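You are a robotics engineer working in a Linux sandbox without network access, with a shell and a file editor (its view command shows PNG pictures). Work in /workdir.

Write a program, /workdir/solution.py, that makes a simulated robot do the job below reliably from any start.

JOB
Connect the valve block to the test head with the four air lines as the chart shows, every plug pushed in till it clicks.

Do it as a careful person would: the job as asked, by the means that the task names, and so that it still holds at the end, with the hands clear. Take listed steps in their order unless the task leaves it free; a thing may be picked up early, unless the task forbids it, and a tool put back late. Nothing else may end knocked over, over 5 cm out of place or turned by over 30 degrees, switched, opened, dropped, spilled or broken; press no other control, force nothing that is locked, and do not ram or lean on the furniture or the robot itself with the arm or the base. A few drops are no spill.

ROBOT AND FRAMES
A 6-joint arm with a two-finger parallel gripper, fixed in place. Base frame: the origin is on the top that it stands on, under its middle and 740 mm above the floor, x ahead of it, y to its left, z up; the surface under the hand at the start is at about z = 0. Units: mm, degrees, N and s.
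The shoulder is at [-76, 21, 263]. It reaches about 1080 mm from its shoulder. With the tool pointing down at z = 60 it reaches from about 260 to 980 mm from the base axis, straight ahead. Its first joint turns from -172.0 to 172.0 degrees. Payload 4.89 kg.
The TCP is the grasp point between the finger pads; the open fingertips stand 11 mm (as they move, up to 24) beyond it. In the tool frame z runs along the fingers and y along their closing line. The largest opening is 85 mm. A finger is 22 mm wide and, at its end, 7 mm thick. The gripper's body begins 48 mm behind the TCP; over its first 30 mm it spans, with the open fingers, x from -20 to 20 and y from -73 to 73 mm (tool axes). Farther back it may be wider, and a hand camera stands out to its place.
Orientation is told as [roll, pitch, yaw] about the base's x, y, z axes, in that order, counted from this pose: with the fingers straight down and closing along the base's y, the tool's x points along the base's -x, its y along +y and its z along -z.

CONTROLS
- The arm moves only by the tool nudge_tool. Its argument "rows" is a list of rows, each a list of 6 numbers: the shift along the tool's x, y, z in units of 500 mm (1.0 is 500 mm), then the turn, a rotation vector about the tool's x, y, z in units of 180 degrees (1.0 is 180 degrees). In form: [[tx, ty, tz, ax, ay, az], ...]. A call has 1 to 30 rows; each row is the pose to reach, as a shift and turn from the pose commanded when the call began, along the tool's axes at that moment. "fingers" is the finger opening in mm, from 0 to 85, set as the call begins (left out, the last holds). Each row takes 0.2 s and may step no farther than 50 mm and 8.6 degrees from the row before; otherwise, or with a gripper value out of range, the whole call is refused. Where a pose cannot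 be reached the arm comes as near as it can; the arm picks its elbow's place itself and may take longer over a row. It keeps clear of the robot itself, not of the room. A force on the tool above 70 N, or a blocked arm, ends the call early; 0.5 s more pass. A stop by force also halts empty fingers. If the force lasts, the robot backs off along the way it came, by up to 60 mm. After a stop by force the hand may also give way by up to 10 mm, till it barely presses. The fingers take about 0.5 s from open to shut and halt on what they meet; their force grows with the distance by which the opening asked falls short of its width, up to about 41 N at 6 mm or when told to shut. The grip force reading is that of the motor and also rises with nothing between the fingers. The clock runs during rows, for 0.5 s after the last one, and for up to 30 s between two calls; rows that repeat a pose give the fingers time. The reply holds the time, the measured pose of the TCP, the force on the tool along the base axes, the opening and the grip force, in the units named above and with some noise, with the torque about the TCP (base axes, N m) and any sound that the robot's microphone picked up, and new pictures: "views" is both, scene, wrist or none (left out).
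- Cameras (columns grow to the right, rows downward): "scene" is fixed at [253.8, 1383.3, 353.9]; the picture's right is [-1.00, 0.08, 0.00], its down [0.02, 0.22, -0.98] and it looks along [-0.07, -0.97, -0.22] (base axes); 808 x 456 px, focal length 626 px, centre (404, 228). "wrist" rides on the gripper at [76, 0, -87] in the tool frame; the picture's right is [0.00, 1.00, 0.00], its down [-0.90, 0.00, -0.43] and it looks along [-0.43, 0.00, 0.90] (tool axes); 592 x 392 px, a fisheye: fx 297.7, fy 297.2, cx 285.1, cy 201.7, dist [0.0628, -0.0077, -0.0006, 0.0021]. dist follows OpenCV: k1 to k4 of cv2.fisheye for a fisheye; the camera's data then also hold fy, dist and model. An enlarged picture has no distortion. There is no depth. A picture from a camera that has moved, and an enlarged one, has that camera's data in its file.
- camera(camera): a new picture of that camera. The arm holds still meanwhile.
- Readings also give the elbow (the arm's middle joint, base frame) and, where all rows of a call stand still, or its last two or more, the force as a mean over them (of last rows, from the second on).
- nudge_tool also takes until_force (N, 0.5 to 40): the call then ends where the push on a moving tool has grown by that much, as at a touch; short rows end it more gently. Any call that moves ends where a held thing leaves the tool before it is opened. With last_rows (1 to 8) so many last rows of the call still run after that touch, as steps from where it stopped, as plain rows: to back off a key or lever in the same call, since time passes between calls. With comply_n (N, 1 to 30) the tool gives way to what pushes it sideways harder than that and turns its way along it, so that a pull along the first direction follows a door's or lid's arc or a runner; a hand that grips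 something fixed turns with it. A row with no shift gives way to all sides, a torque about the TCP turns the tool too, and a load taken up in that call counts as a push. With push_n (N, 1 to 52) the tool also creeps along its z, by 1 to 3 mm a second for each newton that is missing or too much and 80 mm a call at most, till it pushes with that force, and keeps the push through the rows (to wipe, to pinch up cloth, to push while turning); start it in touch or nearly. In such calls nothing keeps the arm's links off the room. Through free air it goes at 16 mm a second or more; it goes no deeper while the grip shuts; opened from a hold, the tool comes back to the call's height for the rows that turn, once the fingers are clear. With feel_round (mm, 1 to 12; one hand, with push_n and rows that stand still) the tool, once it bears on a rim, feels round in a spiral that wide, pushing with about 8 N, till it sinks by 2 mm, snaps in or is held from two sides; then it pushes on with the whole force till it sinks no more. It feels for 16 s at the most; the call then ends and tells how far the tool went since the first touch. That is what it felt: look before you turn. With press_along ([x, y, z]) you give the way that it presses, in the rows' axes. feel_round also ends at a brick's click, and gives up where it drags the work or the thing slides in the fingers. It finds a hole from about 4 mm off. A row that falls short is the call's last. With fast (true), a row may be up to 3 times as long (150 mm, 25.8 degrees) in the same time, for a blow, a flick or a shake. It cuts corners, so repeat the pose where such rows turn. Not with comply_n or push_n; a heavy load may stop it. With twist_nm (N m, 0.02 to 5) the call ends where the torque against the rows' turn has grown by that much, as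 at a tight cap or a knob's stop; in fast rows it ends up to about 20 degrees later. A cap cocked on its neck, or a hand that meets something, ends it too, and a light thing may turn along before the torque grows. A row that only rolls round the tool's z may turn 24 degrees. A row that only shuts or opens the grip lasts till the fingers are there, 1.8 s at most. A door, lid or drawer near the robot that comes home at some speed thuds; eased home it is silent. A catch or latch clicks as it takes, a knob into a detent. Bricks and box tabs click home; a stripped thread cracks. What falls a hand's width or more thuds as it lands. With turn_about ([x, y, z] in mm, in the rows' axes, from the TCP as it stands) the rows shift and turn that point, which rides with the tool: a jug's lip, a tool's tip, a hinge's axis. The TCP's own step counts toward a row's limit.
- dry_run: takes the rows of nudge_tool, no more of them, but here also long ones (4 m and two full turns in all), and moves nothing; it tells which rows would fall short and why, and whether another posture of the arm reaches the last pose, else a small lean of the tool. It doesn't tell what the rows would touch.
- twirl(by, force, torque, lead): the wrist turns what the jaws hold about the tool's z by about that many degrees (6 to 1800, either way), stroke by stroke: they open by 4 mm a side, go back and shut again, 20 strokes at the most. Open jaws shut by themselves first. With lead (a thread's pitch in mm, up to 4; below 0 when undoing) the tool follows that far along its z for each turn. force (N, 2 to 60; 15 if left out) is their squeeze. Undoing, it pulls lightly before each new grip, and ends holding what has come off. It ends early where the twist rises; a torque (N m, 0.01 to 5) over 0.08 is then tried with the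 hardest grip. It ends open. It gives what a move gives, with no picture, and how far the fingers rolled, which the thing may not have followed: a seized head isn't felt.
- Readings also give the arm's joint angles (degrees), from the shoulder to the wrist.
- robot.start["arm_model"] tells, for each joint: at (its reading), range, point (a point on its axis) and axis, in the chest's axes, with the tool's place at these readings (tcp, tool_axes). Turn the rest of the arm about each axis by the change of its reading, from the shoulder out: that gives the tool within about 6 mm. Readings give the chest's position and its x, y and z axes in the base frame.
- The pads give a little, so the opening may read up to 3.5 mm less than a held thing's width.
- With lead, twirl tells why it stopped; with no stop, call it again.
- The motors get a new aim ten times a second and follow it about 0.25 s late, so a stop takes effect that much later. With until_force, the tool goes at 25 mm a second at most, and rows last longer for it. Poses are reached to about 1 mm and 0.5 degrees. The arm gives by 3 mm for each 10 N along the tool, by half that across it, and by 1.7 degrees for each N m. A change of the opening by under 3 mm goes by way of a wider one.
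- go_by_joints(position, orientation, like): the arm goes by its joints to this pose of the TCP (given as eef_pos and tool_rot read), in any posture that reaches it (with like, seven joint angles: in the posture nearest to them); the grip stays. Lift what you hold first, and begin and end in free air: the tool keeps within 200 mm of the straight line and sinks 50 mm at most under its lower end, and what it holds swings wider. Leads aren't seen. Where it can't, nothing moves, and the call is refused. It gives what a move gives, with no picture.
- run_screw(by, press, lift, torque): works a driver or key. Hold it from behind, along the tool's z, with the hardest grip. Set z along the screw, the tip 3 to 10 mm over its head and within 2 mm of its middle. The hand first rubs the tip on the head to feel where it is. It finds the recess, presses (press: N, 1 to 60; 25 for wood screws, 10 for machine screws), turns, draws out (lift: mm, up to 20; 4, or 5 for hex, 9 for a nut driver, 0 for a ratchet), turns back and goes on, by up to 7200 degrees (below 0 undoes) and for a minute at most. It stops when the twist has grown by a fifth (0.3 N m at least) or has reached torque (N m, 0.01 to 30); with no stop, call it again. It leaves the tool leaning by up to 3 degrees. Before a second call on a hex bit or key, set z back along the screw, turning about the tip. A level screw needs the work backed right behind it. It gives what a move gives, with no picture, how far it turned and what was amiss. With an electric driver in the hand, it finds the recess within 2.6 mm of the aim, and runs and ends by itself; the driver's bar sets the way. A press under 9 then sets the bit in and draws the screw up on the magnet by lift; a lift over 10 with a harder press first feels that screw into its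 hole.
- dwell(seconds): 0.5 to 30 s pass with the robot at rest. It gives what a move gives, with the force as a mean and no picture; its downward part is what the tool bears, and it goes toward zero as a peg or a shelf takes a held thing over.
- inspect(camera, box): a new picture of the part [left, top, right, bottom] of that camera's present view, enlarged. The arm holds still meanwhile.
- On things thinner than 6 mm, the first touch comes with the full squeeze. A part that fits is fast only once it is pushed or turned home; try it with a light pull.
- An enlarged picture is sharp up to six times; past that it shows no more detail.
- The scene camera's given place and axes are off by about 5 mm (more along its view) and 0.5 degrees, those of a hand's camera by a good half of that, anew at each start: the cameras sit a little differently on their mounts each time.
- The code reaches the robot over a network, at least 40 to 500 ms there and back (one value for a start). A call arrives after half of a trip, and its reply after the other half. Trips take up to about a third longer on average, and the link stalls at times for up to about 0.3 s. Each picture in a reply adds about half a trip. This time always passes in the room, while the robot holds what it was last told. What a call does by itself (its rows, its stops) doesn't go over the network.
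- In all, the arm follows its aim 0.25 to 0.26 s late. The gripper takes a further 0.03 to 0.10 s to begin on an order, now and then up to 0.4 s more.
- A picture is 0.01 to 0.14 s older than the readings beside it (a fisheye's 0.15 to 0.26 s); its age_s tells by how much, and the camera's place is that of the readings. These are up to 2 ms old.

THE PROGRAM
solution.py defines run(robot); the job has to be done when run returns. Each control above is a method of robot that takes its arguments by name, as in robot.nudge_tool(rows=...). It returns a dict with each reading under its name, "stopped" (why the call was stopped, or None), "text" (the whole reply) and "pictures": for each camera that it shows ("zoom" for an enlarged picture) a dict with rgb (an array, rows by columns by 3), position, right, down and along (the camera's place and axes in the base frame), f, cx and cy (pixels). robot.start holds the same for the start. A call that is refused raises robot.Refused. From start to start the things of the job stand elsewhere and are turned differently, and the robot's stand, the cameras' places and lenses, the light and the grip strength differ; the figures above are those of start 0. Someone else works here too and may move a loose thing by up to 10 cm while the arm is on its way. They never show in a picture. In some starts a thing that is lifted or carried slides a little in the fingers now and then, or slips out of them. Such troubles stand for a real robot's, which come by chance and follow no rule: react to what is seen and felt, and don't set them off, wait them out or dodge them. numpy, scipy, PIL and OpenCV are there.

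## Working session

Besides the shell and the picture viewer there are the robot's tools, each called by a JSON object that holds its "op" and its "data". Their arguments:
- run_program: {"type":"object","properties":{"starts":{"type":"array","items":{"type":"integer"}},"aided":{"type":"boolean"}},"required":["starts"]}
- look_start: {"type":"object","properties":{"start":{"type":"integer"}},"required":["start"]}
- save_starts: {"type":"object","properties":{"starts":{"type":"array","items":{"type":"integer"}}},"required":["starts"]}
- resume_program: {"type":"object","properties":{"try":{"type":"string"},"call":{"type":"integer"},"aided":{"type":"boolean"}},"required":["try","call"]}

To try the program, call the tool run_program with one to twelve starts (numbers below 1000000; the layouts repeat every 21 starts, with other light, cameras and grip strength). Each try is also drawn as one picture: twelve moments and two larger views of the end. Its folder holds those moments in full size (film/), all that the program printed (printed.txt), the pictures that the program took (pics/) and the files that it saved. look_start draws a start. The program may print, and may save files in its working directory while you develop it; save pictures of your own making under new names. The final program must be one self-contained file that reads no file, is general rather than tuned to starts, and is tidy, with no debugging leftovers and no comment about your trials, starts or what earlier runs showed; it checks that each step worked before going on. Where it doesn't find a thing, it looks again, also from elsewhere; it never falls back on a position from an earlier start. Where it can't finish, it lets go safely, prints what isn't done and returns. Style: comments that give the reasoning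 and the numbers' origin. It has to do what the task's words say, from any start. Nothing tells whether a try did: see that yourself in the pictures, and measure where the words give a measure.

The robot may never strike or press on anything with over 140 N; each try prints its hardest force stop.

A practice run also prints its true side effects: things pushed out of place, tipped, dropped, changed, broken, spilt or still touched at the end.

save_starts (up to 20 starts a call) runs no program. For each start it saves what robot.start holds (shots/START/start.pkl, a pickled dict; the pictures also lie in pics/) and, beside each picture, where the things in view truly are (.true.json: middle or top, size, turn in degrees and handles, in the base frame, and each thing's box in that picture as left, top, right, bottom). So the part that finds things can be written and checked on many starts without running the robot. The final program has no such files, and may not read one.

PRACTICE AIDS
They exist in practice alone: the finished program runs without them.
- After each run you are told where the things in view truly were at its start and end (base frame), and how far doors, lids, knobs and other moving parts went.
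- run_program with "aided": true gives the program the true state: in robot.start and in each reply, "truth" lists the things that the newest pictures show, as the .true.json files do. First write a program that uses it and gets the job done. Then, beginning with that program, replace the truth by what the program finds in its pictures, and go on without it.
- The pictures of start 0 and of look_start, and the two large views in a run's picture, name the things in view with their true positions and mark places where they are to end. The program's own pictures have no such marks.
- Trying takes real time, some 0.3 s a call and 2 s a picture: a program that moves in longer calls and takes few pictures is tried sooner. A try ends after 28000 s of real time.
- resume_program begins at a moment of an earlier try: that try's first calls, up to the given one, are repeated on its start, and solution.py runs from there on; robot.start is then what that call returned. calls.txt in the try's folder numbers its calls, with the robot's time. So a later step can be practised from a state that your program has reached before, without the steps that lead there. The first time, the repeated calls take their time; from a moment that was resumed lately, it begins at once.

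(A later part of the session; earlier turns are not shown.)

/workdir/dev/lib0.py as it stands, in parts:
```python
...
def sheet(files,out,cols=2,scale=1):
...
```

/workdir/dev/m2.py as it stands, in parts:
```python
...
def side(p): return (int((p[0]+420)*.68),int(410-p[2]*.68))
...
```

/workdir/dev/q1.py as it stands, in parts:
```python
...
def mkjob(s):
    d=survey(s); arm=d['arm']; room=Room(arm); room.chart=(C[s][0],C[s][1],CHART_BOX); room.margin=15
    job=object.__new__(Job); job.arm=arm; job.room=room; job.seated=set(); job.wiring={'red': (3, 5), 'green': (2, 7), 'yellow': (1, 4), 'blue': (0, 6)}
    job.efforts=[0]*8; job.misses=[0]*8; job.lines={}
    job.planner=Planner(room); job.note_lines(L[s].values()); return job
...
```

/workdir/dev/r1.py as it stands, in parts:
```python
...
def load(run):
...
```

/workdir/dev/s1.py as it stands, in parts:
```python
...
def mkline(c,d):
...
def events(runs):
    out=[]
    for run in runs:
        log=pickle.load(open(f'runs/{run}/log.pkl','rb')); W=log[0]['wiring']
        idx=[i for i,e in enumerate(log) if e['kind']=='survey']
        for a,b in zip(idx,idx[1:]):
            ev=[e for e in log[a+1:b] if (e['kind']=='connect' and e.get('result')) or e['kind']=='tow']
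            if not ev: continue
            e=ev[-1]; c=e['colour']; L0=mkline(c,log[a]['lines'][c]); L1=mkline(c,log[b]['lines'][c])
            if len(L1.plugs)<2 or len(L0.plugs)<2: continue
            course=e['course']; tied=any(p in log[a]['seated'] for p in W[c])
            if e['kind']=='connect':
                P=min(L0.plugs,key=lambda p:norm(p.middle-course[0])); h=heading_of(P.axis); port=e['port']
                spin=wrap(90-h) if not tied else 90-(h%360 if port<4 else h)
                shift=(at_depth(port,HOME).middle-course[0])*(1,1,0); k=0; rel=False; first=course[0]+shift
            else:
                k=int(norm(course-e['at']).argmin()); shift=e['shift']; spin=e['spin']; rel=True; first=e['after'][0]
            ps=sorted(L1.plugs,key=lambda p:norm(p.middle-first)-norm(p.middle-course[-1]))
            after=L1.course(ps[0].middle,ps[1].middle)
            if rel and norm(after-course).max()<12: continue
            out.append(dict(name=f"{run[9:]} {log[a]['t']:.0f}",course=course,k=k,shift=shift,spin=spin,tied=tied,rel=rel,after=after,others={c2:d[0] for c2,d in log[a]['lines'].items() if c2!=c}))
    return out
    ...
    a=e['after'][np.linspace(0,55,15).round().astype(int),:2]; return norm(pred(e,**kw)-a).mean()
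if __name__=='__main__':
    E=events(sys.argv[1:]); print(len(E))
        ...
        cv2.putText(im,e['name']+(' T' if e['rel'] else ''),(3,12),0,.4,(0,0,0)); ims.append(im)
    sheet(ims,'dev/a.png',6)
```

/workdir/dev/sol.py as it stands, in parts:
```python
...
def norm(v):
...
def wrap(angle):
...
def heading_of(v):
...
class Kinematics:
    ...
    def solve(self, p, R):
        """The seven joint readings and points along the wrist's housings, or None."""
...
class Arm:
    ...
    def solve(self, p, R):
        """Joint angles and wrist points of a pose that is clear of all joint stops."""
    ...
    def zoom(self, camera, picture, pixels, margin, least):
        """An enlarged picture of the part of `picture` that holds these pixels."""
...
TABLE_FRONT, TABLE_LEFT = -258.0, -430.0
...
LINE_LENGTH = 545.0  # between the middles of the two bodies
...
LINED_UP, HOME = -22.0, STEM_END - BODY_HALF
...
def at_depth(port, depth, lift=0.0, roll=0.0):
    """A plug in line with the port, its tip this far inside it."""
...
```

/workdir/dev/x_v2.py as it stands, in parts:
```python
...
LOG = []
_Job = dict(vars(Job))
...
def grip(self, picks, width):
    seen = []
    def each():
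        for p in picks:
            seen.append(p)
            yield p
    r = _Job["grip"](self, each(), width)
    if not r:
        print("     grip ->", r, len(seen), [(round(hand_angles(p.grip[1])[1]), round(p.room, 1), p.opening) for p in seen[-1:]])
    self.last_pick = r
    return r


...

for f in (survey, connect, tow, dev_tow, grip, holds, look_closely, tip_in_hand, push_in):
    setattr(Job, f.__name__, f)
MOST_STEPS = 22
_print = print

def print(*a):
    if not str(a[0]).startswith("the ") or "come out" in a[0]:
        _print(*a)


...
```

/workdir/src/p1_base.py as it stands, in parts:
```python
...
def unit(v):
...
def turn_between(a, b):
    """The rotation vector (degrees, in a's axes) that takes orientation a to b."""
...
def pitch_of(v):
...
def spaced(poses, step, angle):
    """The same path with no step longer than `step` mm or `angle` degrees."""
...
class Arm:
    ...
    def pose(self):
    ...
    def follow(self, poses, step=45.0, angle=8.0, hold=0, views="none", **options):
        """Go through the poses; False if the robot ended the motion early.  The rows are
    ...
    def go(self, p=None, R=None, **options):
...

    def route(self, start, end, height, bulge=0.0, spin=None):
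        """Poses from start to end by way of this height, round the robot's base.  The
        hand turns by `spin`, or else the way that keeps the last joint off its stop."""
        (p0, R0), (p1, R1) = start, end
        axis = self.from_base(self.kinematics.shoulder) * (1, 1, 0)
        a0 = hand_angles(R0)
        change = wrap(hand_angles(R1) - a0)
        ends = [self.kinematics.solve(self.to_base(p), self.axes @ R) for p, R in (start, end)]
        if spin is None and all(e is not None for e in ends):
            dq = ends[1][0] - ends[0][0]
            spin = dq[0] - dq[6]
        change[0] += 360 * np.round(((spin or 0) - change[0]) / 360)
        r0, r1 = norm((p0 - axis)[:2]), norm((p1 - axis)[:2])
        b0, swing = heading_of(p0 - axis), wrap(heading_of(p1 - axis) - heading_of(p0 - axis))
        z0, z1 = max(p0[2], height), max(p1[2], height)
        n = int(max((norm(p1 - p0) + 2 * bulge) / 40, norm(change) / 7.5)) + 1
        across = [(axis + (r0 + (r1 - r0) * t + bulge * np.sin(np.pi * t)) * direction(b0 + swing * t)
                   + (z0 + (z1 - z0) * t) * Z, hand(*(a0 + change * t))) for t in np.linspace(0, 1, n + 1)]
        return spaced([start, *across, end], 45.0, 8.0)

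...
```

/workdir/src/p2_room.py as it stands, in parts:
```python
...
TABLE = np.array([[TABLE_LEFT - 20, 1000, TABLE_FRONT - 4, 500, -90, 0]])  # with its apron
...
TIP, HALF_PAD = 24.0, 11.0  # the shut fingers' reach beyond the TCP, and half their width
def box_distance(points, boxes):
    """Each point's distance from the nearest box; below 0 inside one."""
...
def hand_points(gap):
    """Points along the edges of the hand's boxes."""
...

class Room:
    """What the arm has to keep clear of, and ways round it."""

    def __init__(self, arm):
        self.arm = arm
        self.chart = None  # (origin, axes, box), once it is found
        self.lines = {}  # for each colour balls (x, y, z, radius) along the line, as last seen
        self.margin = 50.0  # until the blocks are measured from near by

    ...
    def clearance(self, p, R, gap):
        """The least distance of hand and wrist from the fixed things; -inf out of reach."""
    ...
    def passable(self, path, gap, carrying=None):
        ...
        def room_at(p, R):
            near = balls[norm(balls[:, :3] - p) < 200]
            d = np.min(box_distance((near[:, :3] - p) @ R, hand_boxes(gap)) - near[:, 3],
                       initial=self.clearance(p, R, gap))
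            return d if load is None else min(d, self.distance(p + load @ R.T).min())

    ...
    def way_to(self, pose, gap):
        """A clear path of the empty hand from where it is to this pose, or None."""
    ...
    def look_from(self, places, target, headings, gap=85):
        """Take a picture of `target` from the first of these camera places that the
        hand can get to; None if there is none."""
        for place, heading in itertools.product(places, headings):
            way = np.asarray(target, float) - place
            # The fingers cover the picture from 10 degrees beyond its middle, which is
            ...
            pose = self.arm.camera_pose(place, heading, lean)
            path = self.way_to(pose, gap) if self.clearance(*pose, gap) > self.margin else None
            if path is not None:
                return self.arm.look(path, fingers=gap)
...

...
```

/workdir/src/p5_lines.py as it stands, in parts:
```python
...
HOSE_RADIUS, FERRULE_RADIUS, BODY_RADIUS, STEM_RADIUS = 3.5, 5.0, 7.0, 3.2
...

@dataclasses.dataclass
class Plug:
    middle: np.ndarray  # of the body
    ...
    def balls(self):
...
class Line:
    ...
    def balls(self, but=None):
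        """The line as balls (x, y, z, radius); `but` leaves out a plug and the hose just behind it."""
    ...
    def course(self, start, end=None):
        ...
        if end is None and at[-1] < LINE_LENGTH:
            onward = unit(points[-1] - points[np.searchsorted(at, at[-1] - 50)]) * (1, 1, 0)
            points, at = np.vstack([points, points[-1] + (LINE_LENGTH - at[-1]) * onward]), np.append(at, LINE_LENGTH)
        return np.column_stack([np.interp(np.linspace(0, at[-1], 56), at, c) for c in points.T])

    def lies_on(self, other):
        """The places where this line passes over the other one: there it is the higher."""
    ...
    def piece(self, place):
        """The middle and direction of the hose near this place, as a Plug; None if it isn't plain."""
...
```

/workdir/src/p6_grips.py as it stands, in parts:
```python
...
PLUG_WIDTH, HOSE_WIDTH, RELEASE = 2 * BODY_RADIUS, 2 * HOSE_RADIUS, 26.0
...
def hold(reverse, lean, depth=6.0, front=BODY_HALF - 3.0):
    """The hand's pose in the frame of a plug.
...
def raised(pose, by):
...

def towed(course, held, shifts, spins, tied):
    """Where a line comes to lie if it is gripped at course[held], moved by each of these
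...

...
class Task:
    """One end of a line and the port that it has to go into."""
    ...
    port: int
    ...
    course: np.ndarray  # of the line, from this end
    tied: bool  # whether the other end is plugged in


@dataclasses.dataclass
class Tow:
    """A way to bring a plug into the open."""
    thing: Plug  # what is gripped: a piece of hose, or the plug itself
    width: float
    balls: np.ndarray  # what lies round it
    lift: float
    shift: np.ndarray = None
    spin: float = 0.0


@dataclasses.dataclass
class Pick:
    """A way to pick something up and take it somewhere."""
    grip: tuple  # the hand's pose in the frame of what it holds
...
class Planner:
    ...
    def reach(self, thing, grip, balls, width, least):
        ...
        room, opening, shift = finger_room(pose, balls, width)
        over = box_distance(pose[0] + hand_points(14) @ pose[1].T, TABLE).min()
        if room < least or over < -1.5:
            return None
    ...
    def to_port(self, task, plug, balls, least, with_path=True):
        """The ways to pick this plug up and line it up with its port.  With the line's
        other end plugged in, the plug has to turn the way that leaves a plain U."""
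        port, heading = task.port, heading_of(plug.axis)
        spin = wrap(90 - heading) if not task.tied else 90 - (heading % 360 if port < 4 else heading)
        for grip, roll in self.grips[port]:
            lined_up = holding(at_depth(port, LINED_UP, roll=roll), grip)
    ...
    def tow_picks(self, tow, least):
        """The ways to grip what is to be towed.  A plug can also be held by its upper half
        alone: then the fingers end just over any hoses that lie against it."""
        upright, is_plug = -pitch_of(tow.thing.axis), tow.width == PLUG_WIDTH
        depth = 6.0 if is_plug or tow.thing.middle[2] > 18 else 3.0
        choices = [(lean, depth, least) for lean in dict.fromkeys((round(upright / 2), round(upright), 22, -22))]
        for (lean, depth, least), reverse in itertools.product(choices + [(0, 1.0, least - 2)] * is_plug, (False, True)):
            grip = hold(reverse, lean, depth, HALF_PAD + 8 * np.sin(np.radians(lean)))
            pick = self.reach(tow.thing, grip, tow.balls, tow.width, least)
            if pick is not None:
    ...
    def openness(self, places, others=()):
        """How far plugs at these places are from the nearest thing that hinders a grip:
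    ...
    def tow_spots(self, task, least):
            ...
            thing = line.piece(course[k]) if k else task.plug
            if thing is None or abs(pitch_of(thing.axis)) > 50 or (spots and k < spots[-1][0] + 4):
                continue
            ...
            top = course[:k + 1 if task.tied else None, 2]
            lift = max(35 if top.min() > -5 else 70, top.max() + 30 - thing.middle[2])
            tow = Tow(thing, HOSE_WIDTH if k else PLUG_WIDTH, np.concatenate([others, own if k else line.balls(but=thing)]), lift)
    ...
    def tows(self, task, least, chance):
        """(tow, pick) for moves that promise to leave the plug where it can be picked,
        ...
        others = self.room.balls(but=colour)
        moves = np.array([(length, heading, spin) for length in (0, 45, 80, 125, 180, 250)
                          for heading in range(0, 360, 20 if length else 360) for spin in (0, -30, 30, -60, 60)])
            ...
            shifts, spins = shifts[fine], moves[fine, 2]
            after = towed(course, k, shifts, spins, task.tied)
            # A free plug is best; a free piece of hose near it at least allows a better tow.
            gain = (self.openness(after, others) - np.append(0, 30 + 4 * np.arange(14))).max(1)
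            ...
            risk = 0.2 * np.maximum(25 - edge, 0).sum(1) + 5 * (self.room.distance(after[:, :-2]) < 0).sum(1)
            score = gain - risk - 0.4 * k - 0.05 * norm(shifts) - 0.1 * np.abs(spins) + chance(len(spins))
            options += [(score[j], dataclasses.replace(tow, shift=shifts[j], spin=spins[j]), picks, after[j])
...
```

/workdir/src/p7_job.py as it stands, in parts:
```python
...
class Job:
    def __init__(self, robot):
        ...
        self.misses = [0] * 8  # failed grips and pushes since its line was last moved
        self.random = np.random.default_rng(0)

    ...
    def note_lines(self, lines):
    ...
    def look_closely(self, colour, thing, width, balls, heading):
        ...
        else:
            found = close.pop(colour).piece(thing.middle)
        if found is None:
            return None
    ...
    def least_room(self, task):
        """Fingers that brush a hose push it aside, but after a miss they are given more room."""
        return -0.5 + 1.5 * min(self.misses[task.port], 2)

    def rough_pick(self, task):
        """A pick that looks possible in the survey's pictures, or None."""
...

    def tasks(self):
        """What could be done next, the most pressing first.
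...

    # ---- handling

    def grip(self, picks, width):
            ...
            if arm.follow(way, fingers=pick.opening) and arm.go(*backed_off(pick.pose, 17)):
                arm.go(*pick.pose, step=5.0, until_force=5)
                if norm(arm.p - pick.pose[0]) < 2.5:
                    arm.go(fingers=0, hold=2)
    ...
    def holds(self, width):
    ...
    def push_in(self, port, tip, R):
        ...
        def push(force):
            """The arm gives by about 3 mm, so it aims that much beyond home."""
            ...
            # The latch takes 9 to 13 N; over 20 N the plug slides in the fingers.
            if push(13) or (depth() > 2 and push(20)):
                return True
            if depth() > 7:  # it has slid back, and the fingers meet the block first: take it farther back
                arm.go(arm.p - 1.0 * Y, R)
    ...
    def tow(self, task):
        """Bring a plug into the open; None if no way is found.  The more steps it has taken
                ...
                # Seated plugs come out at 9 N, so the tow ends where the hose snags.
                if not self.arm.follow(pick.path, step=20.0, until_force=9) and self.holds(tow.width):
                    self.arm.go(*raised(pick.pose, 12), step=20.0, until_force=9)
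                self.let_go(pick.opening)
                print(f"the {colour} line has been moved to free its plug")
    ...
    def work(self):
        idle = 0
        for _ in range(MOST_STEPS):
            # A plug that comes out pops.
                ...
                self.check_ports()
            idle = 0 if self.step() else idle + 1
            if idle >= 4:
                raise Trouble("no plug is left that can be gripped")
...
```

```bash
cd /workdir; cat > dev/s3.py <<'E'
from s1 import *
def rod3(course, held, shifts, spins, tied, rest, ell=120, mf=10000, pw=2.5, free=14, g=1.3, hang=0.1):
    n, moves = 15, shifts.shape[1]
    at = np.linspace(0, len(course) - 1, n)
    flat = course[:, 0] + 1j * (course[:, 1] + np.minimum(course[:, 2], 0))
    start = np.interp(at, np.arange(len(course)), flat)
    lengths, pivot = np.abs(np.diff(start)), flat[held]
    pinned = np.argsort(np.abs(at - held))[:2]
    x = np.tile([start[0].real, start[0].imag, *np.unwrap(np.angle(np.diff(start)))], (moves, 1))
    bend = np.diff(np.eye(n + 1)[2:], axis=0); L=LINE_LENGTH/(n-1)
    stiffness = ell ** 3 / L ** 2 * bend.T @ bend
    weight = np.array([pw] + [1] * (n - 2) + [pw])
    points, slid = np.tile(start, (moves, 1)), np.full((moves, n), 8.0); bent=np.full((moves,n-2),0.05); H=[]
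    for t in (*range(len(shifts)), *[None]*rest):
        aims, fixed = points.copy(), np.zeros(n, bool); x0=x.copy()
        fixed[-2:] = tied
        if t is not None:
            fixed[pinned] = True
            aims[:, pinned] = (pivot + shifts[t])[:, None] + np.outer(np.exp(1j * np.radians(spins[t])), start[pinned] - pivot)
        lying = weight * np.where((t is not None) & (np.abs(at - held) < free), 0.02, 1)
        off = np.clip((TABLE_FRONT-points.imag)/30,0,1)
        rubbing = lying*(1-(1-hang)*off); pull=-1j*g*weight*off
        for _ in range(3):
            links = lengths * np.exp(1j * x[:, 2:])
            slopes = np.concatenate([np.broadcast_to([1, 1j], (moves, n, 2)), 1j * links[:, None] * np.tri(n, n - 1, -1)], 2)
            back = slopes.conj().swapaxes(1, 2); w=np.where(fixed, 30.0, rubbing / slid)
            J=(bend.T*(mf/L/bent)[:,None])@bend
            x += np.linalg.solve((back*w[:,None] @ slopes).real + stiffness+J, (back @ (w*(aims - points)+pull)[..., None]).real - stiffness @ x[..., None]-J@(x-x0)[...,None])[..., 0]
            points = np.cumsum(np.column_stack([x[:, :2] @ (1, 1j), lengths * np.exp(1j * x[:, 2:])]), 1)
            slid = np.clip(np.abs(points - aims), 0.7,40); bent=np.clip(np.abs((x-x0)@bend.T),0.01,0.3)
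        H.append(points)
    return np.array(H)
def path(shift,spin,rel):
    t=np.linspace(0,1,8)[1:]; s=shift[0]+1j*shift[1]
    if rel: return (t*s)[:,None],(t*spin)[:,None]
    return np.append(t*(s-42j),[s-20j,s])[:,None],np.append(t*spin,[spin,spin])[:,None]
def flat(c): return c[:,0]+1j*(c[:,1]+np.minimum(c[:,2],0))
def pred(e,**kw): return rod3(e['course'],e['k'],*path(e['shift'],e['spin'],e['rel']),e['tied'],3*e['rel'],**kw)[-1,0]
def err(e,**kw):
    return np.abs(pred(e,**kw)-flat(e['after'])[np.linspace(0,55,15).round().astype(int)]).mean()
def events2(runs):
    out=[]
    for run in runs:
        log=pickle.load(open(f'runs/{run}/log.pkl','rb')); W=log[0]['wiring']
        idx=[i for i,e in enumerate(log) if e['kind']=='survey']
        for a,b in zip(idx,idx[1:]):
            ev=[e for e in log[a+1:b] if (e['kind']=='connect' and e.get('result')) or e['kind']=='tow']
            if not ev: continue
            e=ev[-1]; c=e['colour']; L0=mkline(c,log[a]['lines'][c]); L1=mkline(c,log[b]['lines'][c])
            if len(L1.plugs)==2 and len(L0.plugs)==2: continue
            course=e['course']; homes=[p for p in W[c] if p in log[b]['seated']]
            if len(homes)!=1: continue
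            home=at_depth(homes[0],HOME).middle; rest=[p.middle for p in L1.plugs if norm(p.middle-home)>20]
            after=L1.course(home,*rest[:1])
            if e['kind']=='connect':
                P=min(L0.plugs,key=lambda p:norm(p.middle-course[0])); spin=wrap(90-heading_of(P.axis)); shift=(home-course[0])*(1,1,0); k=0; rel=False; tied=False
            else:
                k=int(norm(course-e['at']).argmin()); shift=e['shift']; spin=e['spin']; rel=True; tied=True; after=after[::-1]
            out.append(dict(name=f"{run[9:]} {log[a]['t']:.0f}",course=course,k=k,shift=shift,spin=spin,tied=tied,rel=rel,after=after))
    return out
if __name__=='__main__':
    R=sys.argv[1:]; E=events(R); E2=events2(R); res=[]; print(len(E),len(E2))
    for ell,mf,g in itertools.product((100,120,150),(6000,12000,20000),(0,.7,1.3,2.5)):
        v=np.array([err(e,ell=ell,mf=mf,g=g) for e in E]); v2=np.array([err(e,ell=ell,mf=mf,g=g) for e in E2]); res.append((float(np.minimum(v,60).mean().round(1)+0.3*v2.mean().round(1)),np.median(v).round(1),v2.mean().round(1),ell,mf,g))
    for r in sorted(res)[:8]: print(*r)
    ell,mf,g=sorted(res)[0][3:]
    def top(p): return (int((p.real+280)*.25),int((60-p.imag)*.25))
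    ims=[]
    for e in E2+[e for e in E if e['rel'] or not e['tied']]:
        im=np.full((150,214,3),255,np.uint8); im[-1]=0; im[:,-1]=0; cv2.line(im,top(-430-258j),top(700-258j),(0,0,0))
        for pts,col in ((flat(e['course']),(170,170,170)),(flat(e['after']),(0,140,0)),(pred(e,ell=ell,mf=mf,g=g),(255,0,255))): cv2.polylines(im,[np.array([top(a) for a in pts])],False,col,1)
        cv2.putText(im,e['name']+(' T' if e['rel'] else ''),(3,12),0,.4,(0,0,0)); ims.append(im)
    sheet(ims,'dev/a.png',7)
E
time python dev/s3.py 021_start11 021_start12 021_start14 021_start4
```

```text
36 13
39.92999999999999 10.4 78.1 150 6000 1.3
40.71 10.7 81.7 150 12000 1.3
41.2 11.3 79.0 120 6000 1.3
42.33 10.4 86.1 150 6000 0.7
42.82000000000001 12.1 87.4 150 20000 1.3
43.11 10.7 89.7 150 12000 0.7
43.75 12.3 89.5 120 12000 1.3
44.17 13.7 86.9 120 20000 2.5
real	0m20.873s
user	0m20.259s
sys	0m0.436s
```

View /workdir/dev/a.png

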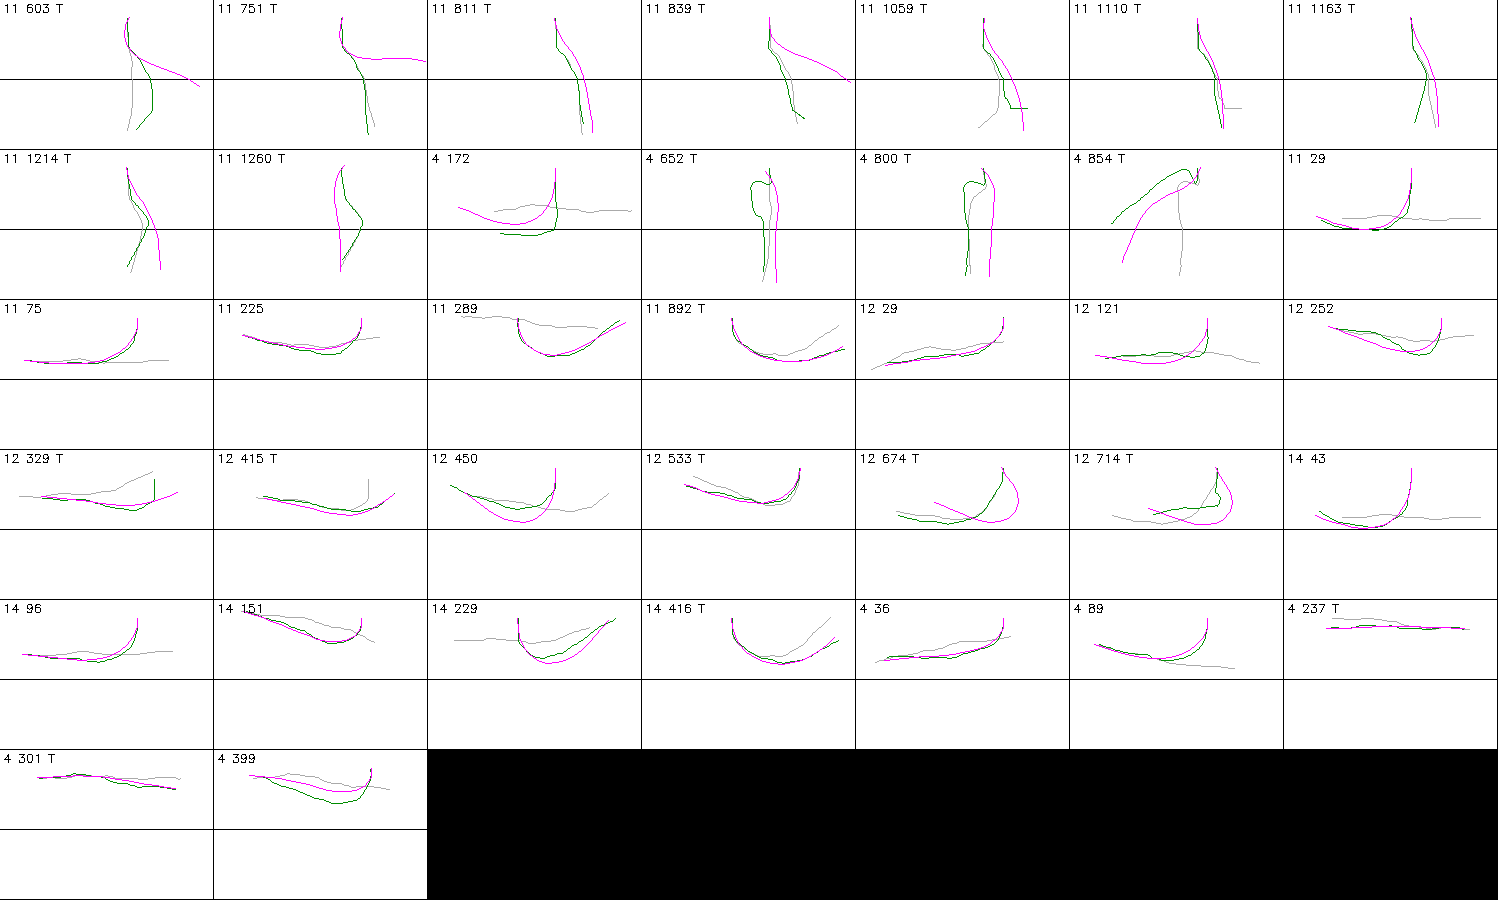

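```bash
cd /workdir; python - <<'E'
s=open('dev/s3.py').read()
s=s.replace("g=1.3, hang=0.1):","g=1.3, hang=0.1, limp=0.05, ramp=30):")
s=s.replace("off = np.clip((TABLE_FRONT-points.imag)/30,0,1)","off = np.clip((TABLE_FRONT-points.imag)/ramp,0,1); firm=1-(1-limp)*off[:,1:-1]\n        stiffness=ell**3/L**2*(bend.T*firm[:,None])@bend")
s=s.replace("J=(bend.T*(mf/L/bent)[:,None])@bend","J=(bend.T*(firm*mf/L/bent)[:,None])@bend")
s=s.replace("rubbing = lying*(1-(1-hang)*off)","rubbing = lying*(1-off)+hang*weight*off")
s=s[:s.index("    for ell,mf,g in")]+'''    for ell,mf,g,hang,limp in itertools.product((120,150),(8000,),(.5,1,1.5,2.3),(0.1,0.5,1),(1,.2,.03)):
        kw=dict(ell=ell,mf=mf,g=g,hang=hang,limp=limp)
        v=np.array([err(e,**kw) for e in E]); v2=np.array([err(e,**kw) for e in E2]); res.append((round(float(np.minimum(v,60).mean()+0.3*v2.mean()),1),np.median(v).round(1),v2.mean().round(1),len(res),kw))
    for r in sorted(res)[:8]: print(*r)
    kw=sorted(res)[0][-1]
'''+s[s.index("    def top(p)"):].replace("ell=ell,mf=mf,g=g","**kw").replace("E2+[e for e in E if e['rel'] or not e['tied']]","E2+E[:1]")
open('dev/s3.py','w').write(s)
E
time python dev/s3.py 021_start11 021_start12 021_start14 021_start4
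```

```text
36 13
36.7 11.0 67.6 66 {'ell': 150, 'mf': 8000, 'g': 2.3, 'hang': 0.5, 'limp': 1}
37.0 11.0 68.6 67 {'ell': 150, 'mf': 8000, 'g': 2.3, 'hang': 0.5, 'limp': 0.2}
37.2 11.0 69.1 70 {'ell': 150, 'mf': 8000, 'g': 2.3, 'hang': 1, 'limp': 0.2}
37.3 11.0 69.6 69 {'ell': 150, 'mf': 8000, 'g': 2.3, 'hang': 1, 'limp': 1}
38.3 11.5 71.0 30 {'ell': 120, 'mf': 8000, 'g': 2.3, 'hang': 0.5, 'limp': 1}
38.6 11.0 73.7 58 {'ell': 150, 'mf': 8000, 'g': 1.5, 'hang': 0.5, 'limp': 0.2}
38.8 11.0 74.6 61 {'ell': 150, 'mf': 8000, 'g': 1.5, 'hang': 1, 'limp': 0.2}
38.8 11.0 74.9 57 {'ell': 150, 'mf': 8000, 'g': 1.5, 'hang': 0.5, 'limp': 1}
real	0m34.834s
user	0m34.838s
sys	0m0.196s
```

View /workdir/dev/a.png

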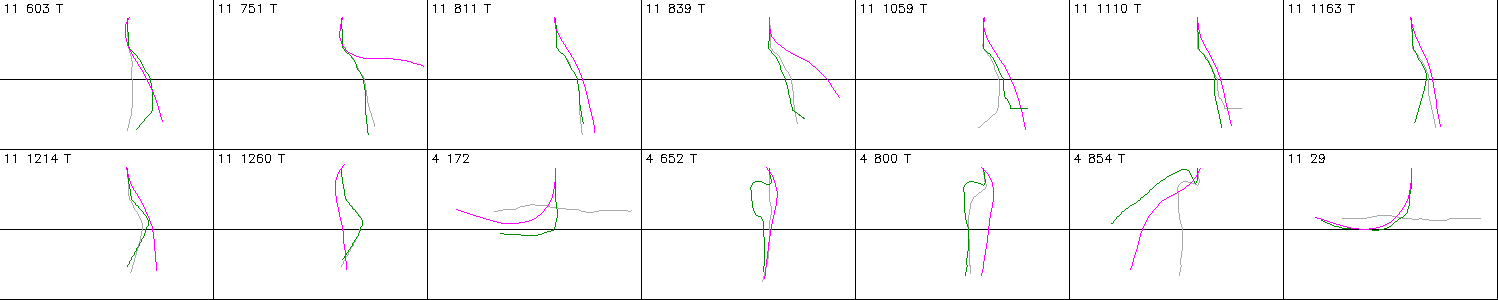

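```bash
cd /workdir; python - <<'E'
def edit(f, *pairs):
    s=open(f).read()
    for a,b in pairs:
        assert s.count(a)==1,(f,a,s.count(a))
        s=s.replace(a,b)
    open(f,'w').write(s)

edit('src/p1_base.py',
('''    def route(self, start, end''','''    def feel(self, poses, force, step):
        """Go through the poses till something pushes back this hard; False if it does.
        A jolt of the arm itself can set that stop off too, so the motion is taken up
        again for as long as it gains ground and nothing presses."""
        path = spaced([self.pose, *poses], step, 8.0)[1:]
        for attempt in range(5):
            before, load = self.p, self.force
            if self.follow(path, step, until_force=force):
                return True
            if (attempt and norm(self.p - before) < 0.3 * step) or norm(self.force - load) > 0.6 * force:
                break
            off = [norm(p - self.p) + norm(turn_between(self.R, R)) for p, R in path]
            path = path[min(np.argmin(off) + 1, len(path) - 1):]
        return False

    def route(self, start, end'''))

edit('src/p2_room.py',
('''class Room:''','''def over_table(p, R, gap):
    """The hand's distance from the table."""
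    return box_distance(p + hand_points(round(gap)) @ R.T, TABLE).min()


class Room:'''),
('''                       initial=self.clearance(p, R, gap))''','''                       initial=min(self.clearance(p, R, gap), over_table(p, R, gap)))'''),
('''            path = self.way_to(pose, gap) if self.clearance(*pose, gap) > self.margin else None
''','''            clear = min(self.clearance(*pose, gap), over_table(*pose, gap)) > self.margin
            path = self.way_to(pose, gap) if clear else None
'''))

edit('src/p5_lines.py',
('''            onward = unit(points[-1] - points[np.searchsorted(at, at[-1] - 50)]) * (1, 1, 0)
''','''            onward = unit(points[-1] - points[np.searchsorted(at, at[-1] - 50)]) * (1, 1, points[-1, 2] < 0)
'''))

s=open('src/p6_grips.py').read()
a=s.index('def towed('); b=s.index('@dataclasses.dataclass\nclass Task')
s=s[:a]+'''def flat(points):
    """Places on the table as complex numbers; what hangs off its front is folded out."""
    return points[..., 0] + 1j * (points[..., 1] + np.minimum(points[..., 2], 0))


def dragged(course, held, shifts, spins, tied, rest=0):
    """How a line moves if it is gripped at course[held] and shifted (complex) and turned,
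    step by step, and then left to itself for `rest` steps.  `shifts` and `spins` have a
    row for each step and a column for each move to be tried; the result has 15 points
    along the line for each of these.

    The hose is a springy rod that rubs on the table, except near the fingers, which lift
    it.  As measured on moved lines, its stiffness outweighs that friction over 140 mm,
    and slight bends stay.  Each step is the least sum of bending and rubbing, found by
    reweighted least squares; the result is good to about 15 mm."""
    n, moves = 15, shifts.shape[1]
    at, link = np.linspace(0, len(course) - 1, n), LINE_LENGTH / (n - 1)
    start, pivot = np.interp(at, np.arange(len(course)), flat(course)), flat(course[held])
    lengths, pinned = np.abs(np.diff(start)), np.argsort(np.abs(at - held))[:2]
    # The unknowns are the first point's x and y and the links' headings.
    x = np.tile([start[0].real, start[0].imag, *np.unwrap(np.angle(np.diff(start)))], (moves, 1))
    bend = np.diff(np.eye(n + 1)[2:], axis=0)
    spring = 140.0 ** 3 / link ** 2 * bend.T @ bend
    weight = np.array([2.5] + [1] * (n - 2) + [2.5])  # plugs are heavier than hose
    points, slid, bent = np.tile(start, (moves, 1)), np.full((moves, n), 8.0), np.full((moves, n - 2), 0.05)
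    history = []
    for step in range(len(shifts) + rest):
        aims, fixed, rubbing, before = points.copy(), np.zeros(n, bool), weight, x
        fixed[-2:] = tied
        if step < len(shifts):
            fixed[pinned] = True
            aims[:, pinned] = (pivot + shifts[step, :, None]
                               + np.outer(np.exp(1j * np.radians(spins[step])), start[pinned] - pivot))
            rubbing = weight * np.where(np.abs(at - held) < 14, 0.02, 1)
        for _ in range(3):
            links = lengths * np.exp(1j * x[:, 2:])
            slopes = np.concatenate([np.broadcast_to([1, 1j], (moves, n, 2)),
                                     1j * links[:, None] * np.tri(n, n - 1, -1)], 2)
            weighed = slopes.conj().swapaxes(1, 2) * np.where(fixed, 30.0, rubbing / slid)[:, None]
            sticking = (bend.T * (9000 / link / bent)[:, None]) @ bend
            pull = ((weighed @ (aims - points)[..., None]).real - spring @ x[..., None]
                    - sticking @ (x - before)[..., None])
            x = x + np.linalg.solve((weighed @ slopes).real + spring + sticking, pull)[..., 0]
            points = np.cumsum(np.column_stack([x[:, :2] @ (1, 1j), lengths * np.exp(1j * x[:, 2:])]), 1)
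            slid, bent = np.maximum(np.abs(points - aims), 0.7), np.maximum(np.abs((x - before) @ bend.T), 0.01)
        history.append(points)
    history = np.array(history)
    return np.stack([history.real, history.imag, np.full(history.shape, BODY_RADIUS)], -1)


def front_of(points, xs):
    """At each of these x, the y of the foremost of these points near it; inf where there is none."""
    points = points.reshape(-1, 3)
    return np.where(np.abs(xs[:, None] - points[:, 0]) < 22, points[:, 1], np.inf).min(1)


'''+s[b:]
open('src/p6_grips.py','w').write(s)

edit('src/p6_grips.py',
('''    tied: bool  # whether the other end is plugged in

''','''    tied: bool  # whether the other end is plugged in

    def spin(self, axis):
        """The turn that lines up a plug with this axis.  With the line's other end plugged
        in, the plug has to turn the way that leaves a plain U."""
        heading = heading_of(axis)
        return wrap(90 - heading) if not self.tied else 90 - (heading % 360 if self.port < 4 else heading)

    def outcome(self):
        """The shapes that the line takes on its way into the port."""
        shift = flat(at_depth(self.port, HOME).middle) - flat(self.course[0])
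        spin = self.spin(self.course[0] - self.course[3] if self.plug is None else self.plug.axis)
        t = np.linspace(0, 1, 8)[1:]  # it is carried to 42 mm short of home, and goes in from there
        shifts, spins = np.append(t * (shift - 42j), [shift - 20j, shift]), np.append(t, [1, 1]) * spin
        return dragged(self.course, 0, shifts[:, None], spins[:, None], self.tied)[:, 0]

'''),
('''        over = box_distance(pose[0] + hand_points(14) @ pose[1].T, TABLE).min()
''','''        over = over_table(*pose, 14)
'''),
('''        """The ways to pick this plug up and line it up with its port.  With the line's
        other end plugged in, the plug has to turn the way that leaves a plain U."""
        port, heading = task.port, heading_of(plug.axis)
        spin = wrap(90 - heading) if not task.tied else 90 - (heading % 360 if port < 4 else heading)
''','''        """The ways to pick this plug up and line it up with its port."""
        port, spin = task.port, task.spin(plug.axis)
'''),
('''        """The ways to grip what is to be towed.  A plug can also be held by its upper half
        alone: then the fingers end just over any hoses that lie against it."""
        upright, is_plug = -pitch_of(tow.thing.axis), tow.width == PLUG_WIDTH
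        depth = 6.0 if is_plug or tow.thing.middle[2] > 18 else 3.0
        choices = [(lean, depth, least) for lean in dict.fromkeys((round(upright / 2), round(upright), 22, -22))]
        for (lean, depth, least), reverse in itertools.product(choices + [(0, 1.0, least - 2)] * is_plug, (False, True)):
            grip = hold(reverse, lean, depth, HALF_PAD + 8 * np.sin(np.radians(lean)))
''','''        """The ways to grip what is to be towed.  A plug in a crowd can also be held by either
        end of its body, or by its upper half: then the fingers stay over the hoses beside it."""
        upright, is_plug = -pitch_of(tow.thing.axis), tow.width == PLUG_WIDTH
        depth = 6.0 if is_plug or tow.thing.middle[2] > 18 else 3.0
        choices = [(lean, depth, 8 * np.sin(np.radians(lean)), least)
                   for lean in dict.fromkeys((round(upright / 2), round(upright), 22, -22))]
        if is_plug:
            choices += [(0, 6.0, ahead, least) for ahead in (9, -9, 16, -16)]
            choices += [(0, 1.0, ahead, least - 2) for ahead in (0, 12, -12)]
        for (lean, depth, ahead, least), reverse in itertools.product(choices, (False, True)):
            grip = hold(reverse, lean, depth, HALF_PAD + ahead)
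'''),
('''abs(pitch_of(thing.axis)) > 50''','''abs(pitch_of(thing.axis)) > 60'''),
('''lift = max(35 if top.min() > -5 else 70, top.max() + 30 - thing.middle[2])''',
 '''lift = max(35 if top.min() > -5 else 100, top.max() + 30 - thing.middle[2])'''),
('''(0, 45, 80, 125, 180, 250)''','''(0, 45, 80, 125, 180, 250, 320)'''),
('''            after = towed(course, k, shifts, spins, task.tied)
''','''            t = np.linspace(0, 1, 8)[1:, None]
            shapes = dragged(course, k, t * (shifts @ (1, 1j, 0)), t * spins, task.tied, 2)
            after = shapes[-1]
'''),
('''            score = gain - risk''','''            if k > 8 and len(others):  # a plug that trails over the table catches on hoses
                risk += 3 * (cKDTree(others[:, :2]).query(shapes[1:, :, 0, :2])[0] < 15).sum(0)
            hanging = np.flatnonzero((course[:k + 1, 2] < -8) & (course[0, 2] < -30))
            if len(hanging):  # only the length that is pulled in over the edge comes up
                risk += np.maximum(10 * k + 30 - norm(goals[fine] - course[hanging[-1]]), 0)
            score = gain - risk'''))

s=open('src/p7_job.py').read()
a=s.index('    def tasks(self):'); b=s.index('    # ---- handling')
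s=s[:a]+'''    def harm(self, task):
        """What doing this task now would make harder, in the units of `tasks`."""
        shapes, harm = task.outcome(), 0.0
        if not task.tied:
            # A hose that is pushed along bows out, and the other end has to be gripped next.
            room = min(task.course[:, 1].min(), TABLE_FRONT + 50)
            harm += 4 * max(room - shapes[..., 1].min(), 0)
            harm += 0.8 * (40 - self.planner.openness(shapes[-1, :1], self.room.balls(but=task.line.colour))[0])
        for colour, other in self.lines.items():
            if other is task.line or self.seated.issuperset(self.wiring[colour]):
                continue
            # A line that lies in front is pushed toward the edge.
            lying = other.points[other.points[:, 2] < 12]
            before, after = (front_of(points, lying[:, 0]) for points in (task.course, shapes))
            pushed = (lying[:, 1] < before + 3) & (before < np.inf) & (after - HOSE_WIDTH < lying[:, 1])
            harm += np.max(0.2 * (lying[pushed, 1] - after[pushed])
                           + 2 * np.maximum(TABLE_FRONT + 90 - after[pushed], 0), initial=0)
            # A line that lies on this one is dragged along, and a plug under it can't be gripped.
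            harm += 20 * any(norm(place - task.course[0]) < 200 for place in other.lies_on(task.line))
            harm += sum(20 for plug in other.plugs if plug.middle[2] < 25 and norm(shapes[-1] - plug.middle).min() < 30)
        return harm

    def tasks(self):
        """What could be done next, the cheapest first.

        A line that is plugged in at both ends makes a U that reaches to the table's front
        edge and pushes loose lines off it.  So the lines are taken from the front to the
        back, each at both ends before the next, unless that does more harm."""
        tasks = []
        for colour, line in self.lines.items():
            ports = [port for port in self.wiring[colour] if port not in self.seated]
            ends = self.ends(line)[:2]
            course = line.course(*(place for place, _ in ends))
            sides = [(ends[1][1] if len(ends) == 2 else None, course[::-1]), (ends[0][1], course)][:len(ports)]
            sides.sort(key=lambda side: 2 * side[1][0, 0] - side[1][5, 0])
            for port, (plug, course) in zip(ports, sides):
                task = Task(line, port, plug, course, len(ports) == 1)
                cost = self.harm(task) + 0.3 * np.median(course[:, 1]) - 40 * task.tied
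                cost += 30 * self.efforts[port] + 40 * (self.rough_pick(task) is None)
                tasks.append((cost, task))
        self.dev_costs = tasks  # DEV
        return [task for _, task in sorted(tasks, key=lambda pair: pair[0])]

'''+s[b:]
open('src/p7_job.py','w').write(s)

edit('src/p7_job.py',
('''            found = close.pop(colour).piece(thing.middle)
''','''            line = close.pop(colour)
            still_there = np.any(norm(line.points - thing.middle) < 4)
            found = line.piece(thing.middle) or (thing if still_there else None)
'''),
('''                arm.go(*pick.pose, step=5.0, until_force=5)
''','''                arm.feel([pick.pose], 5, 5.0)
'''),
('''            if push(13) or (depth() > 2 and push(20)):
                return True
''','''            for force in (13, 20, 20):
                before = depth()
                if push(force):
                    return True
                if depth() < 2 or (force == 20 and depth() < before + 1.5):
                    break
'''),
('''                if not self.arm.follow(pick.path, step=20.0, until_force=9) and self.holds(tow.width):
                    self.arm.go(*raised(pick.pose, 12), step=20.0, until_force=9)
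''','''                if not self.arm.feel(pick.path, 9, 20.0) and self.holds(tow.width):
                    self.arm.feel([raised(pick.pose, 12)], 9, 20.0)
'''),
('''        """Fingers that brush a hose push it aside, but after a miss they are given more room."""
        return -0.5 + 1.5 * min(self.misses[task.port], 2)
''','''        """Fingers that brush a hose push it aside.  After a miss they are given more room,
        and when nothing else can be done, less."""
        return -0.5 + 1.5 * min(self.misses[task.port], 2) - 2.0 * self.idle
'''),
('''        self.random = np''','''        self.idle = 0  # rounds in a row in which nothing could be gripped
        self.random = np'''),
('''        idle = 0
        for _ in range(MOST''','''        for _ in range(MOST'''),
('''            idle = 0 if self.step() else idle + 1
            if idle >= 4:''','''            self.idle = 0 if self.step() else self.idle + 1
            if self.idle >= 5:'''))
E
sed -i 's/job.efforts=\[0\]\*8;/job.idle=0; job.efforts=[0]*8;/' dev/q1.py
cat > dev/t1.py <<'E'
# offline play-through with the rod model
from q1 import *
def relay(job,task,shape,seat):
    c=task.line.colour; l=object.__new__(Line); l.colour=c
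    pts=np.column_stack([np.interp(np.linspace(0,14,150),np.arange(15),shape[:,k]) for k in range(3)]); pts[:,2]=3.5
    if seat: job.seated.add(task.port)
    l.plugs=[Plug(shape[0].copy(),unit(shape[0]-shape[1])),Plug(shape[-1].copy(),unit(shape[-1]-shape[-2]))]
    s=np.linspace(0,545,150)
    for k,on in ((0,seat),(1,task.tied)):
        if on:
            port=task.port if k==0 else [p for p in job.wiring[c] if p!=task.port][0]
            l.plugs[k]=at_depth(port,HOME); pts[:,2]=np.maximum(pts[:,2],np.interp(s if k==0 else 545-s,(0,40,160),(40,38,3.5)))
    l.points=pts; job.note_lines([l])
ims=[]
for s in (map(int,sys.argv[1:]) if len(sys.argv)>1 else range(21)):
    job=mkjob(s); out=[]
    for it in range(16):
        T=job.tasks()
        if not T: break
        cost=dict((id(t),c) for c,t in job.dev_costs)
        for task in T:
            job.efforts[task.port]+=1
            if job.rough_pick(task) is not None:
                sh=task.outcome(); out.append(f"{task.line.colour[0]}{task.port}"+(f"({job.harm(task):.0f})" if job.harm(task)>25 else '')); relay(job,task,sh[-1],True); break
            r=next(job.planner.tows(task,0,np.zeros),None)
            if r: out.append(f"T{task.line.colour[0]}{task.port}[{r[0].score:.0f}{'' if r[0].sure else '?'}]"); relay(job,task,r[0].after,False); break
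            out.append(f"x{task.port}")
    print(s,' '.join(out),'' if len(job.seated)==8 else 'FAIL',flush=True)
E
time python dev/t1.py
```

```text
0 y4(65) r5(89) y1 r3(113) g2(76) g7 b0(56) Tb6[17] b6 
1 y4(60) Tb0[31] y1(181) Tr3[38] b6(83) r3(56) b0(113) Tr5[27] r5(93) g2(56) g7 
2 r5(62) b6(114) y4(110) x2 Tg7[36] g7(69) b0(239) r3(222) y1(156) Tg2[34] g2 
3 y1(69) b6(91) g2(90) r5(188) b0(335) Ty4[3] y4(253) r3(163) Tg7[-15] g7 
4 y1(78) r5(65) b6(94) g7(107) b0(306) y4(218) r3(164) g2 
5 b0(61) y1(120) g7(84) r5(98) Tg2[38] g2(210) r3(249) b6(126) y4 
6 y4(78) y1 b6(104) Tb0[31] b0(60) r3(82) Tr5[31] r5 g2(56) Tg7[27] g7 
7 r5(62) y1(98) b6(90) Tg7[32] g7(90) y4(317) g2(162) r3 b0 
8 b0(76) r5(62) b6(152) r3 g2(76) Tg7[28] g7 y4(60) y1 
9 y4(86) y1 b0(136) Tb6[25] b6 Tr5[-6] r5(62) r3 Tg2[38] g2(56) Tg7[25] g7 
10 b6(72) y1(112) g7(88) Tr5[36] r5(98) b0(245) y4(215) g2(159) r3 
11 y1(75) b6(62) r5(158) Tg7[38] g7(105) y4(243) r3(95) b0 g2 
12 b6(119) g2(86) r5(127) b0(255) g7(175) Tr3[32] r3 y1(87) Ty4[-30?] Ty4[27] y4 
13 b6(62) Ty1[26] r5(67) Tg7[38] g7(109) y4(200) r3(168) b0(171) y1(86) g2 
14 y1(74) r5(124) b6(113) Tg7[24] g7(83) g2(312) r3(225) y4 b0 
15 r5(99) b0(73) y4(151) y1(32) r3(43) Tb6[2] b6 g2(56) g7 
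16 Ty1[32] y1(77) b6(140) Tr5[33] r3(108) b0(166) Tg7[33] g7(62) y4(217) r5 g2 
17 b0(64) b6(117) r5(62) x3 g2(80) g7 x3 Ty4[13] y4(73) x3 y1(177) x3 x3 x3 x3 x3 x3 x3 x3 FAIL
18 b0(96) Ty4[20] Tg7[32] g7(106) y1(104) y4(173) Tr3[36] r5(65) g2(222) b6(123) r3 
19 r3(56) Tb6[36] b6(63) b0(129) r5 y4(107) Ty1[34] y1(31) g2(56) g7 
20 y1(137) y4 b0(109) Tg7[32] g7(64) g2(124) r5(99) r3 Tb6[17] b6 
real	1m34.637s
user	1m33.992s
sys	0m0.676s
```

```bash
cd /workdir; cat > dev/ed.py <<'E'
def edit(f, *pairs):
    s=open(f).read()
    for a,b in pairs:
        assert s.count(a)==1,(f,a,s.count(a))
        s=s.replace(a,b)
    open(f,'w').write(s)
E
python - <<'E'
import sys; sys.path.insert(0,'dev')
from ed import edit
edit('src/p7_job.py',
('''        """What doing this task now would make harder, in the units of `tasks`."""''','''        """What doing this task and then the line's other end would make harder, in the units of `tasks`."""'''),
('''            harm += 0.8 * (40 - self.planner.openness(shapes[-1, :1], self.room.balls(but=task.line.colour))[0])
''','''            course = ndimage.zoom(shapes[-1, ::-1], (56 / 15, 1), order=1)
            harm += 0.8 * (40 - self.planner.openness(course[:1], self.room.balls(but=task.line.colour))[0])
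            harm += self.harm(Task(task.line, sum(self.wiring[task.line.colour]) - task.port, None, course, True))
'''))
E
time python dev/t1.py
```

```text
0 y1(167) y4 r5(128) r3(113) Tb6[-18] Tg7[36] g2 g7 b6 b0 
1 y1(186) y4(113) b6(102) b0(46) r3(126) Tr5[26] r5 Tg7[29] g2 g7 
2 r3(248) r5(116) y1(103) y4(37) b6(38) b0 Tg7[36] Tg2[12] Tg7[31] g7 g2 
3 b6(278) b0(232) y1(256) Ty4[7] y4(106) r5 r3 Tg7[-38?] Tg7[19] g7 g2 
4 b6(298) b0(289) y1(246) y4(210) r5 r3 g7 g2 
5 Tg7[33] g2(397) g7(172) y1(267) y4(224) r5(37) r3 b6 b0 
6 y4(106) y1 Tb0[26] b6(49) b0 Tr5[33] r5(37) r3(26) Tg7[16] g7 g2 
7 y1(267) y4(222) b6(158) r5(97) r3 b0(29) Tg7[30] g7 g2 
8 b0(185) b6(147) r5(98) r3 Tg7[27] g2 g7 y4(42) y1 
9 y4(42) y1 Tr5[-6] r5(28) r3 Tb6[-13] b6 b0 Tg7[16] g7 g2 
10 b6(265) b0(238) y1(272) y4(214) g7(155) g2(155) Tr5[36] r3(63) r5 
11 b6(230) b0(229) y1(254) y4(224) r5 r3 Tg7[38] g2 g7 
12 b0(190) Tb6[36] b6(41) r5(192) Tr3[32] r3(140) Ty4[24] y4 y1 g7 g2 
13 b6(259) b0(247) Ty1[34] y1(240) y4(219) r5(154) r3(99) g2(30) g7 
14 y4(340) y1(108) r5(88) r3(43) Tb0[40] b0 b6 Tg7[30] g2 g7 
15 y1(216) y4(97) r5(104) r3 Tg7[32] g7 g2 Tb6[-24] b6 b0 
16 b6(312) b0(154) r3(241) Tr5[35] r5(107) y1 y4 g2 g7 
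17 b0(103) b6(117) r5(84) x3 g2(58) g7 x3 y1(264) Ty4[24] y4 x3 x3 x3 x3 x3 x3 x3 x3 FAIL
18 r5(422) Tr3[34] g7(385) g2(354) r3(355) Ty4[11] y4(38) y1 b6 b0 
19 Tb6[32] b0(177) b6(119) r3(31) r5 Tg7[26] g7 g2 Ty1[23] y4 y1 
20 y1(115) y4 Tg7[32] g7 g2 r5(65) r3 Tb6[4] b6 b0 
real	1m51.411s
user	1m50.919s
sys	0m0.625s
```

```bash
cd /workdir; python - <<'E'
import sys; sys.path.insert(0,'dev')
from ed import edit
edit('src/p7_job.py',
('''            harm += self.harm(Task(task.line, sum(self.wiring[task.line.colour]) - task.port, None, course, True))
''','''            second = Task(task.line, sum(self.wiring[task.line.colour]) - task.port, None, course, True)
            shapes = np.concatenate([shapes, second.outcome()])
'''),
('''            # A line that lies in front is pushed toward the edge.
''','''            # A line that lies in front is pushed toward the edge, unless this one rides over it.
'''),
('''            harm += np.max(0.2 * (lying[pushed, 1] - after[pushed])
                           + 2 * np.maximum(TABLE_FRONT + 90 - after[pushed], 0), initial=0)
''','''            push = 0.2 * (lying[pushed, 1] - after[pushed]) + 2 * np.maximum(TABLE_FRONT + 90 - after[pushed], 0)
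            harm += push.max(initial=0) * (0.2 if task.line.lies_on(other) else 1)
'''),
('''norm(shapes[-1] - plug.middle).min() < 30''','''norm(shapes[8::9] - plug.middle).min() < 30'''))
E
time python dev/t1.py
```

```text
0 y4 y1(35) r5 r3 g2(106) g7 Tb6[23] b0 b6 
1 y4 y1(51) b6(54) b0(41) r3(104) Tr5[26] r5 Tg7[29] g2 g7 
2 r5 r3(83) y1(72) y4 b6(38) b0 Tg7[36] Tg2[12] Tg7[31] g7 g2 
3 y1(163) Ty4[4] y4(26) r5(44) r3 b6 b0 Tg7[-38?] Tg7[19] g7 g2 
4 r5(45) Ty1[36] r3(100) b6(150) b0(127) y1 y4 g7 g2 
5 r5(95) y1(60) Tr3[34] r3(66) y4(43) g7 g2 b6 b0 
6 y4(62) y1 Tb0[26] b6(29) b0 Tr5[33] r5 r3 Tg7[16] g7 g2 
7 y1(42) y4(203) r5(69) r3(38) b6(38) b0 Tg7[30] g7 g2 
8 Tr5[38] r5(67) r3(49) b0 b6 Tg7[27] g2 g7 y4(42) y1 
9 y4(27) y1 Tb6[-22] b6 b0 x7 Tg2[36] Tr5[30] r5 r3 Tg7[22] g7 g2 
10 y1(102) Tr5[36] y4(51) r3(63) r5(55) b6 b0 g7 g2 
11 y1(30) y4(228) r5 r3 b6 b0 Tg7[38] g2 g7 
12 b6(49) b0(149) r5(73) Tr3[32] r3(44) Ty4[24] y4 y1 g7 g2 
13 Tr5[34] Ty1[34] y1(208) y4(243) r3(42) r5 b6 b0 g2(30) g7 
14 y1 y4(244) r5(31) r3 Tg7[27] g7 g2 Tb0[40] b0 b6 
15 y4(91) y1(34) r5 r3 Tg7[30] g7 g2 Tb6[-24] b6 b0 
16 r3(194) b6(78) Tr5[35] r5(68) b0(39) y1 y4 g2 g7 
17 b6(125) b0(65) r5(79) x3 g2(64) g7 x3 Ty4[13] x3 Ty1[29] x3 y1(235) Ty4[19] y4 x3 x3 x3 x3 x3 x3 FAIL
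18 r5(121) Tr3[34] g7(79) r3(135) g2(183) Ty4[11] y4 y1 b6 b0 
19 r3 Tb6[36] b6(88) r5(46) b0 Tg7[26] g7 g2 Ty1[23] y4 y1 
20 y1(81) y4 Tg7[32] g7 g2 Tb6[8] b6 b0 r5 r3 
real	1m46.999s
user	1m46.462s
sys	0m0.649s
```

```bash
cd /workdir; python - <<'E'
import sys; sys.path.insert(0,'dev')
from ed import edit
edit('dev/x_v2.py',
('''for f in (survey,''','''def tasks(self):
    r = _Job["tasks"](self)
    LOG.append(dict(kind="costs", costs=[(t.line.colour, t.port, round(c)) for c, t in self.dev_costs]))
    return r


for f in (tasks, survey,'''),
('''    if not r:
        print("     grip ->",''','''    if not r:
        print("     at", P(self.arm.p), end="")
        print("     grip ->",'''),
('''def print(*a):''','''def print(*a, **k):'''),
('''        _print(*a)''','''        _print(*a, **k)'''),
('MOST_STEPS = 22','MOST_STEPS = 20'))
E
cat > dev/build.sh <<'E'
cd /workdir; cat src/p*.py dev/x_v2.py > solution.py; python -c "import ast;ast.parse(open('solution.py').read())"; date
E
sh dev/build.sh
```

```text
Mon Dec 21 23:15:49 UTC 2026
```

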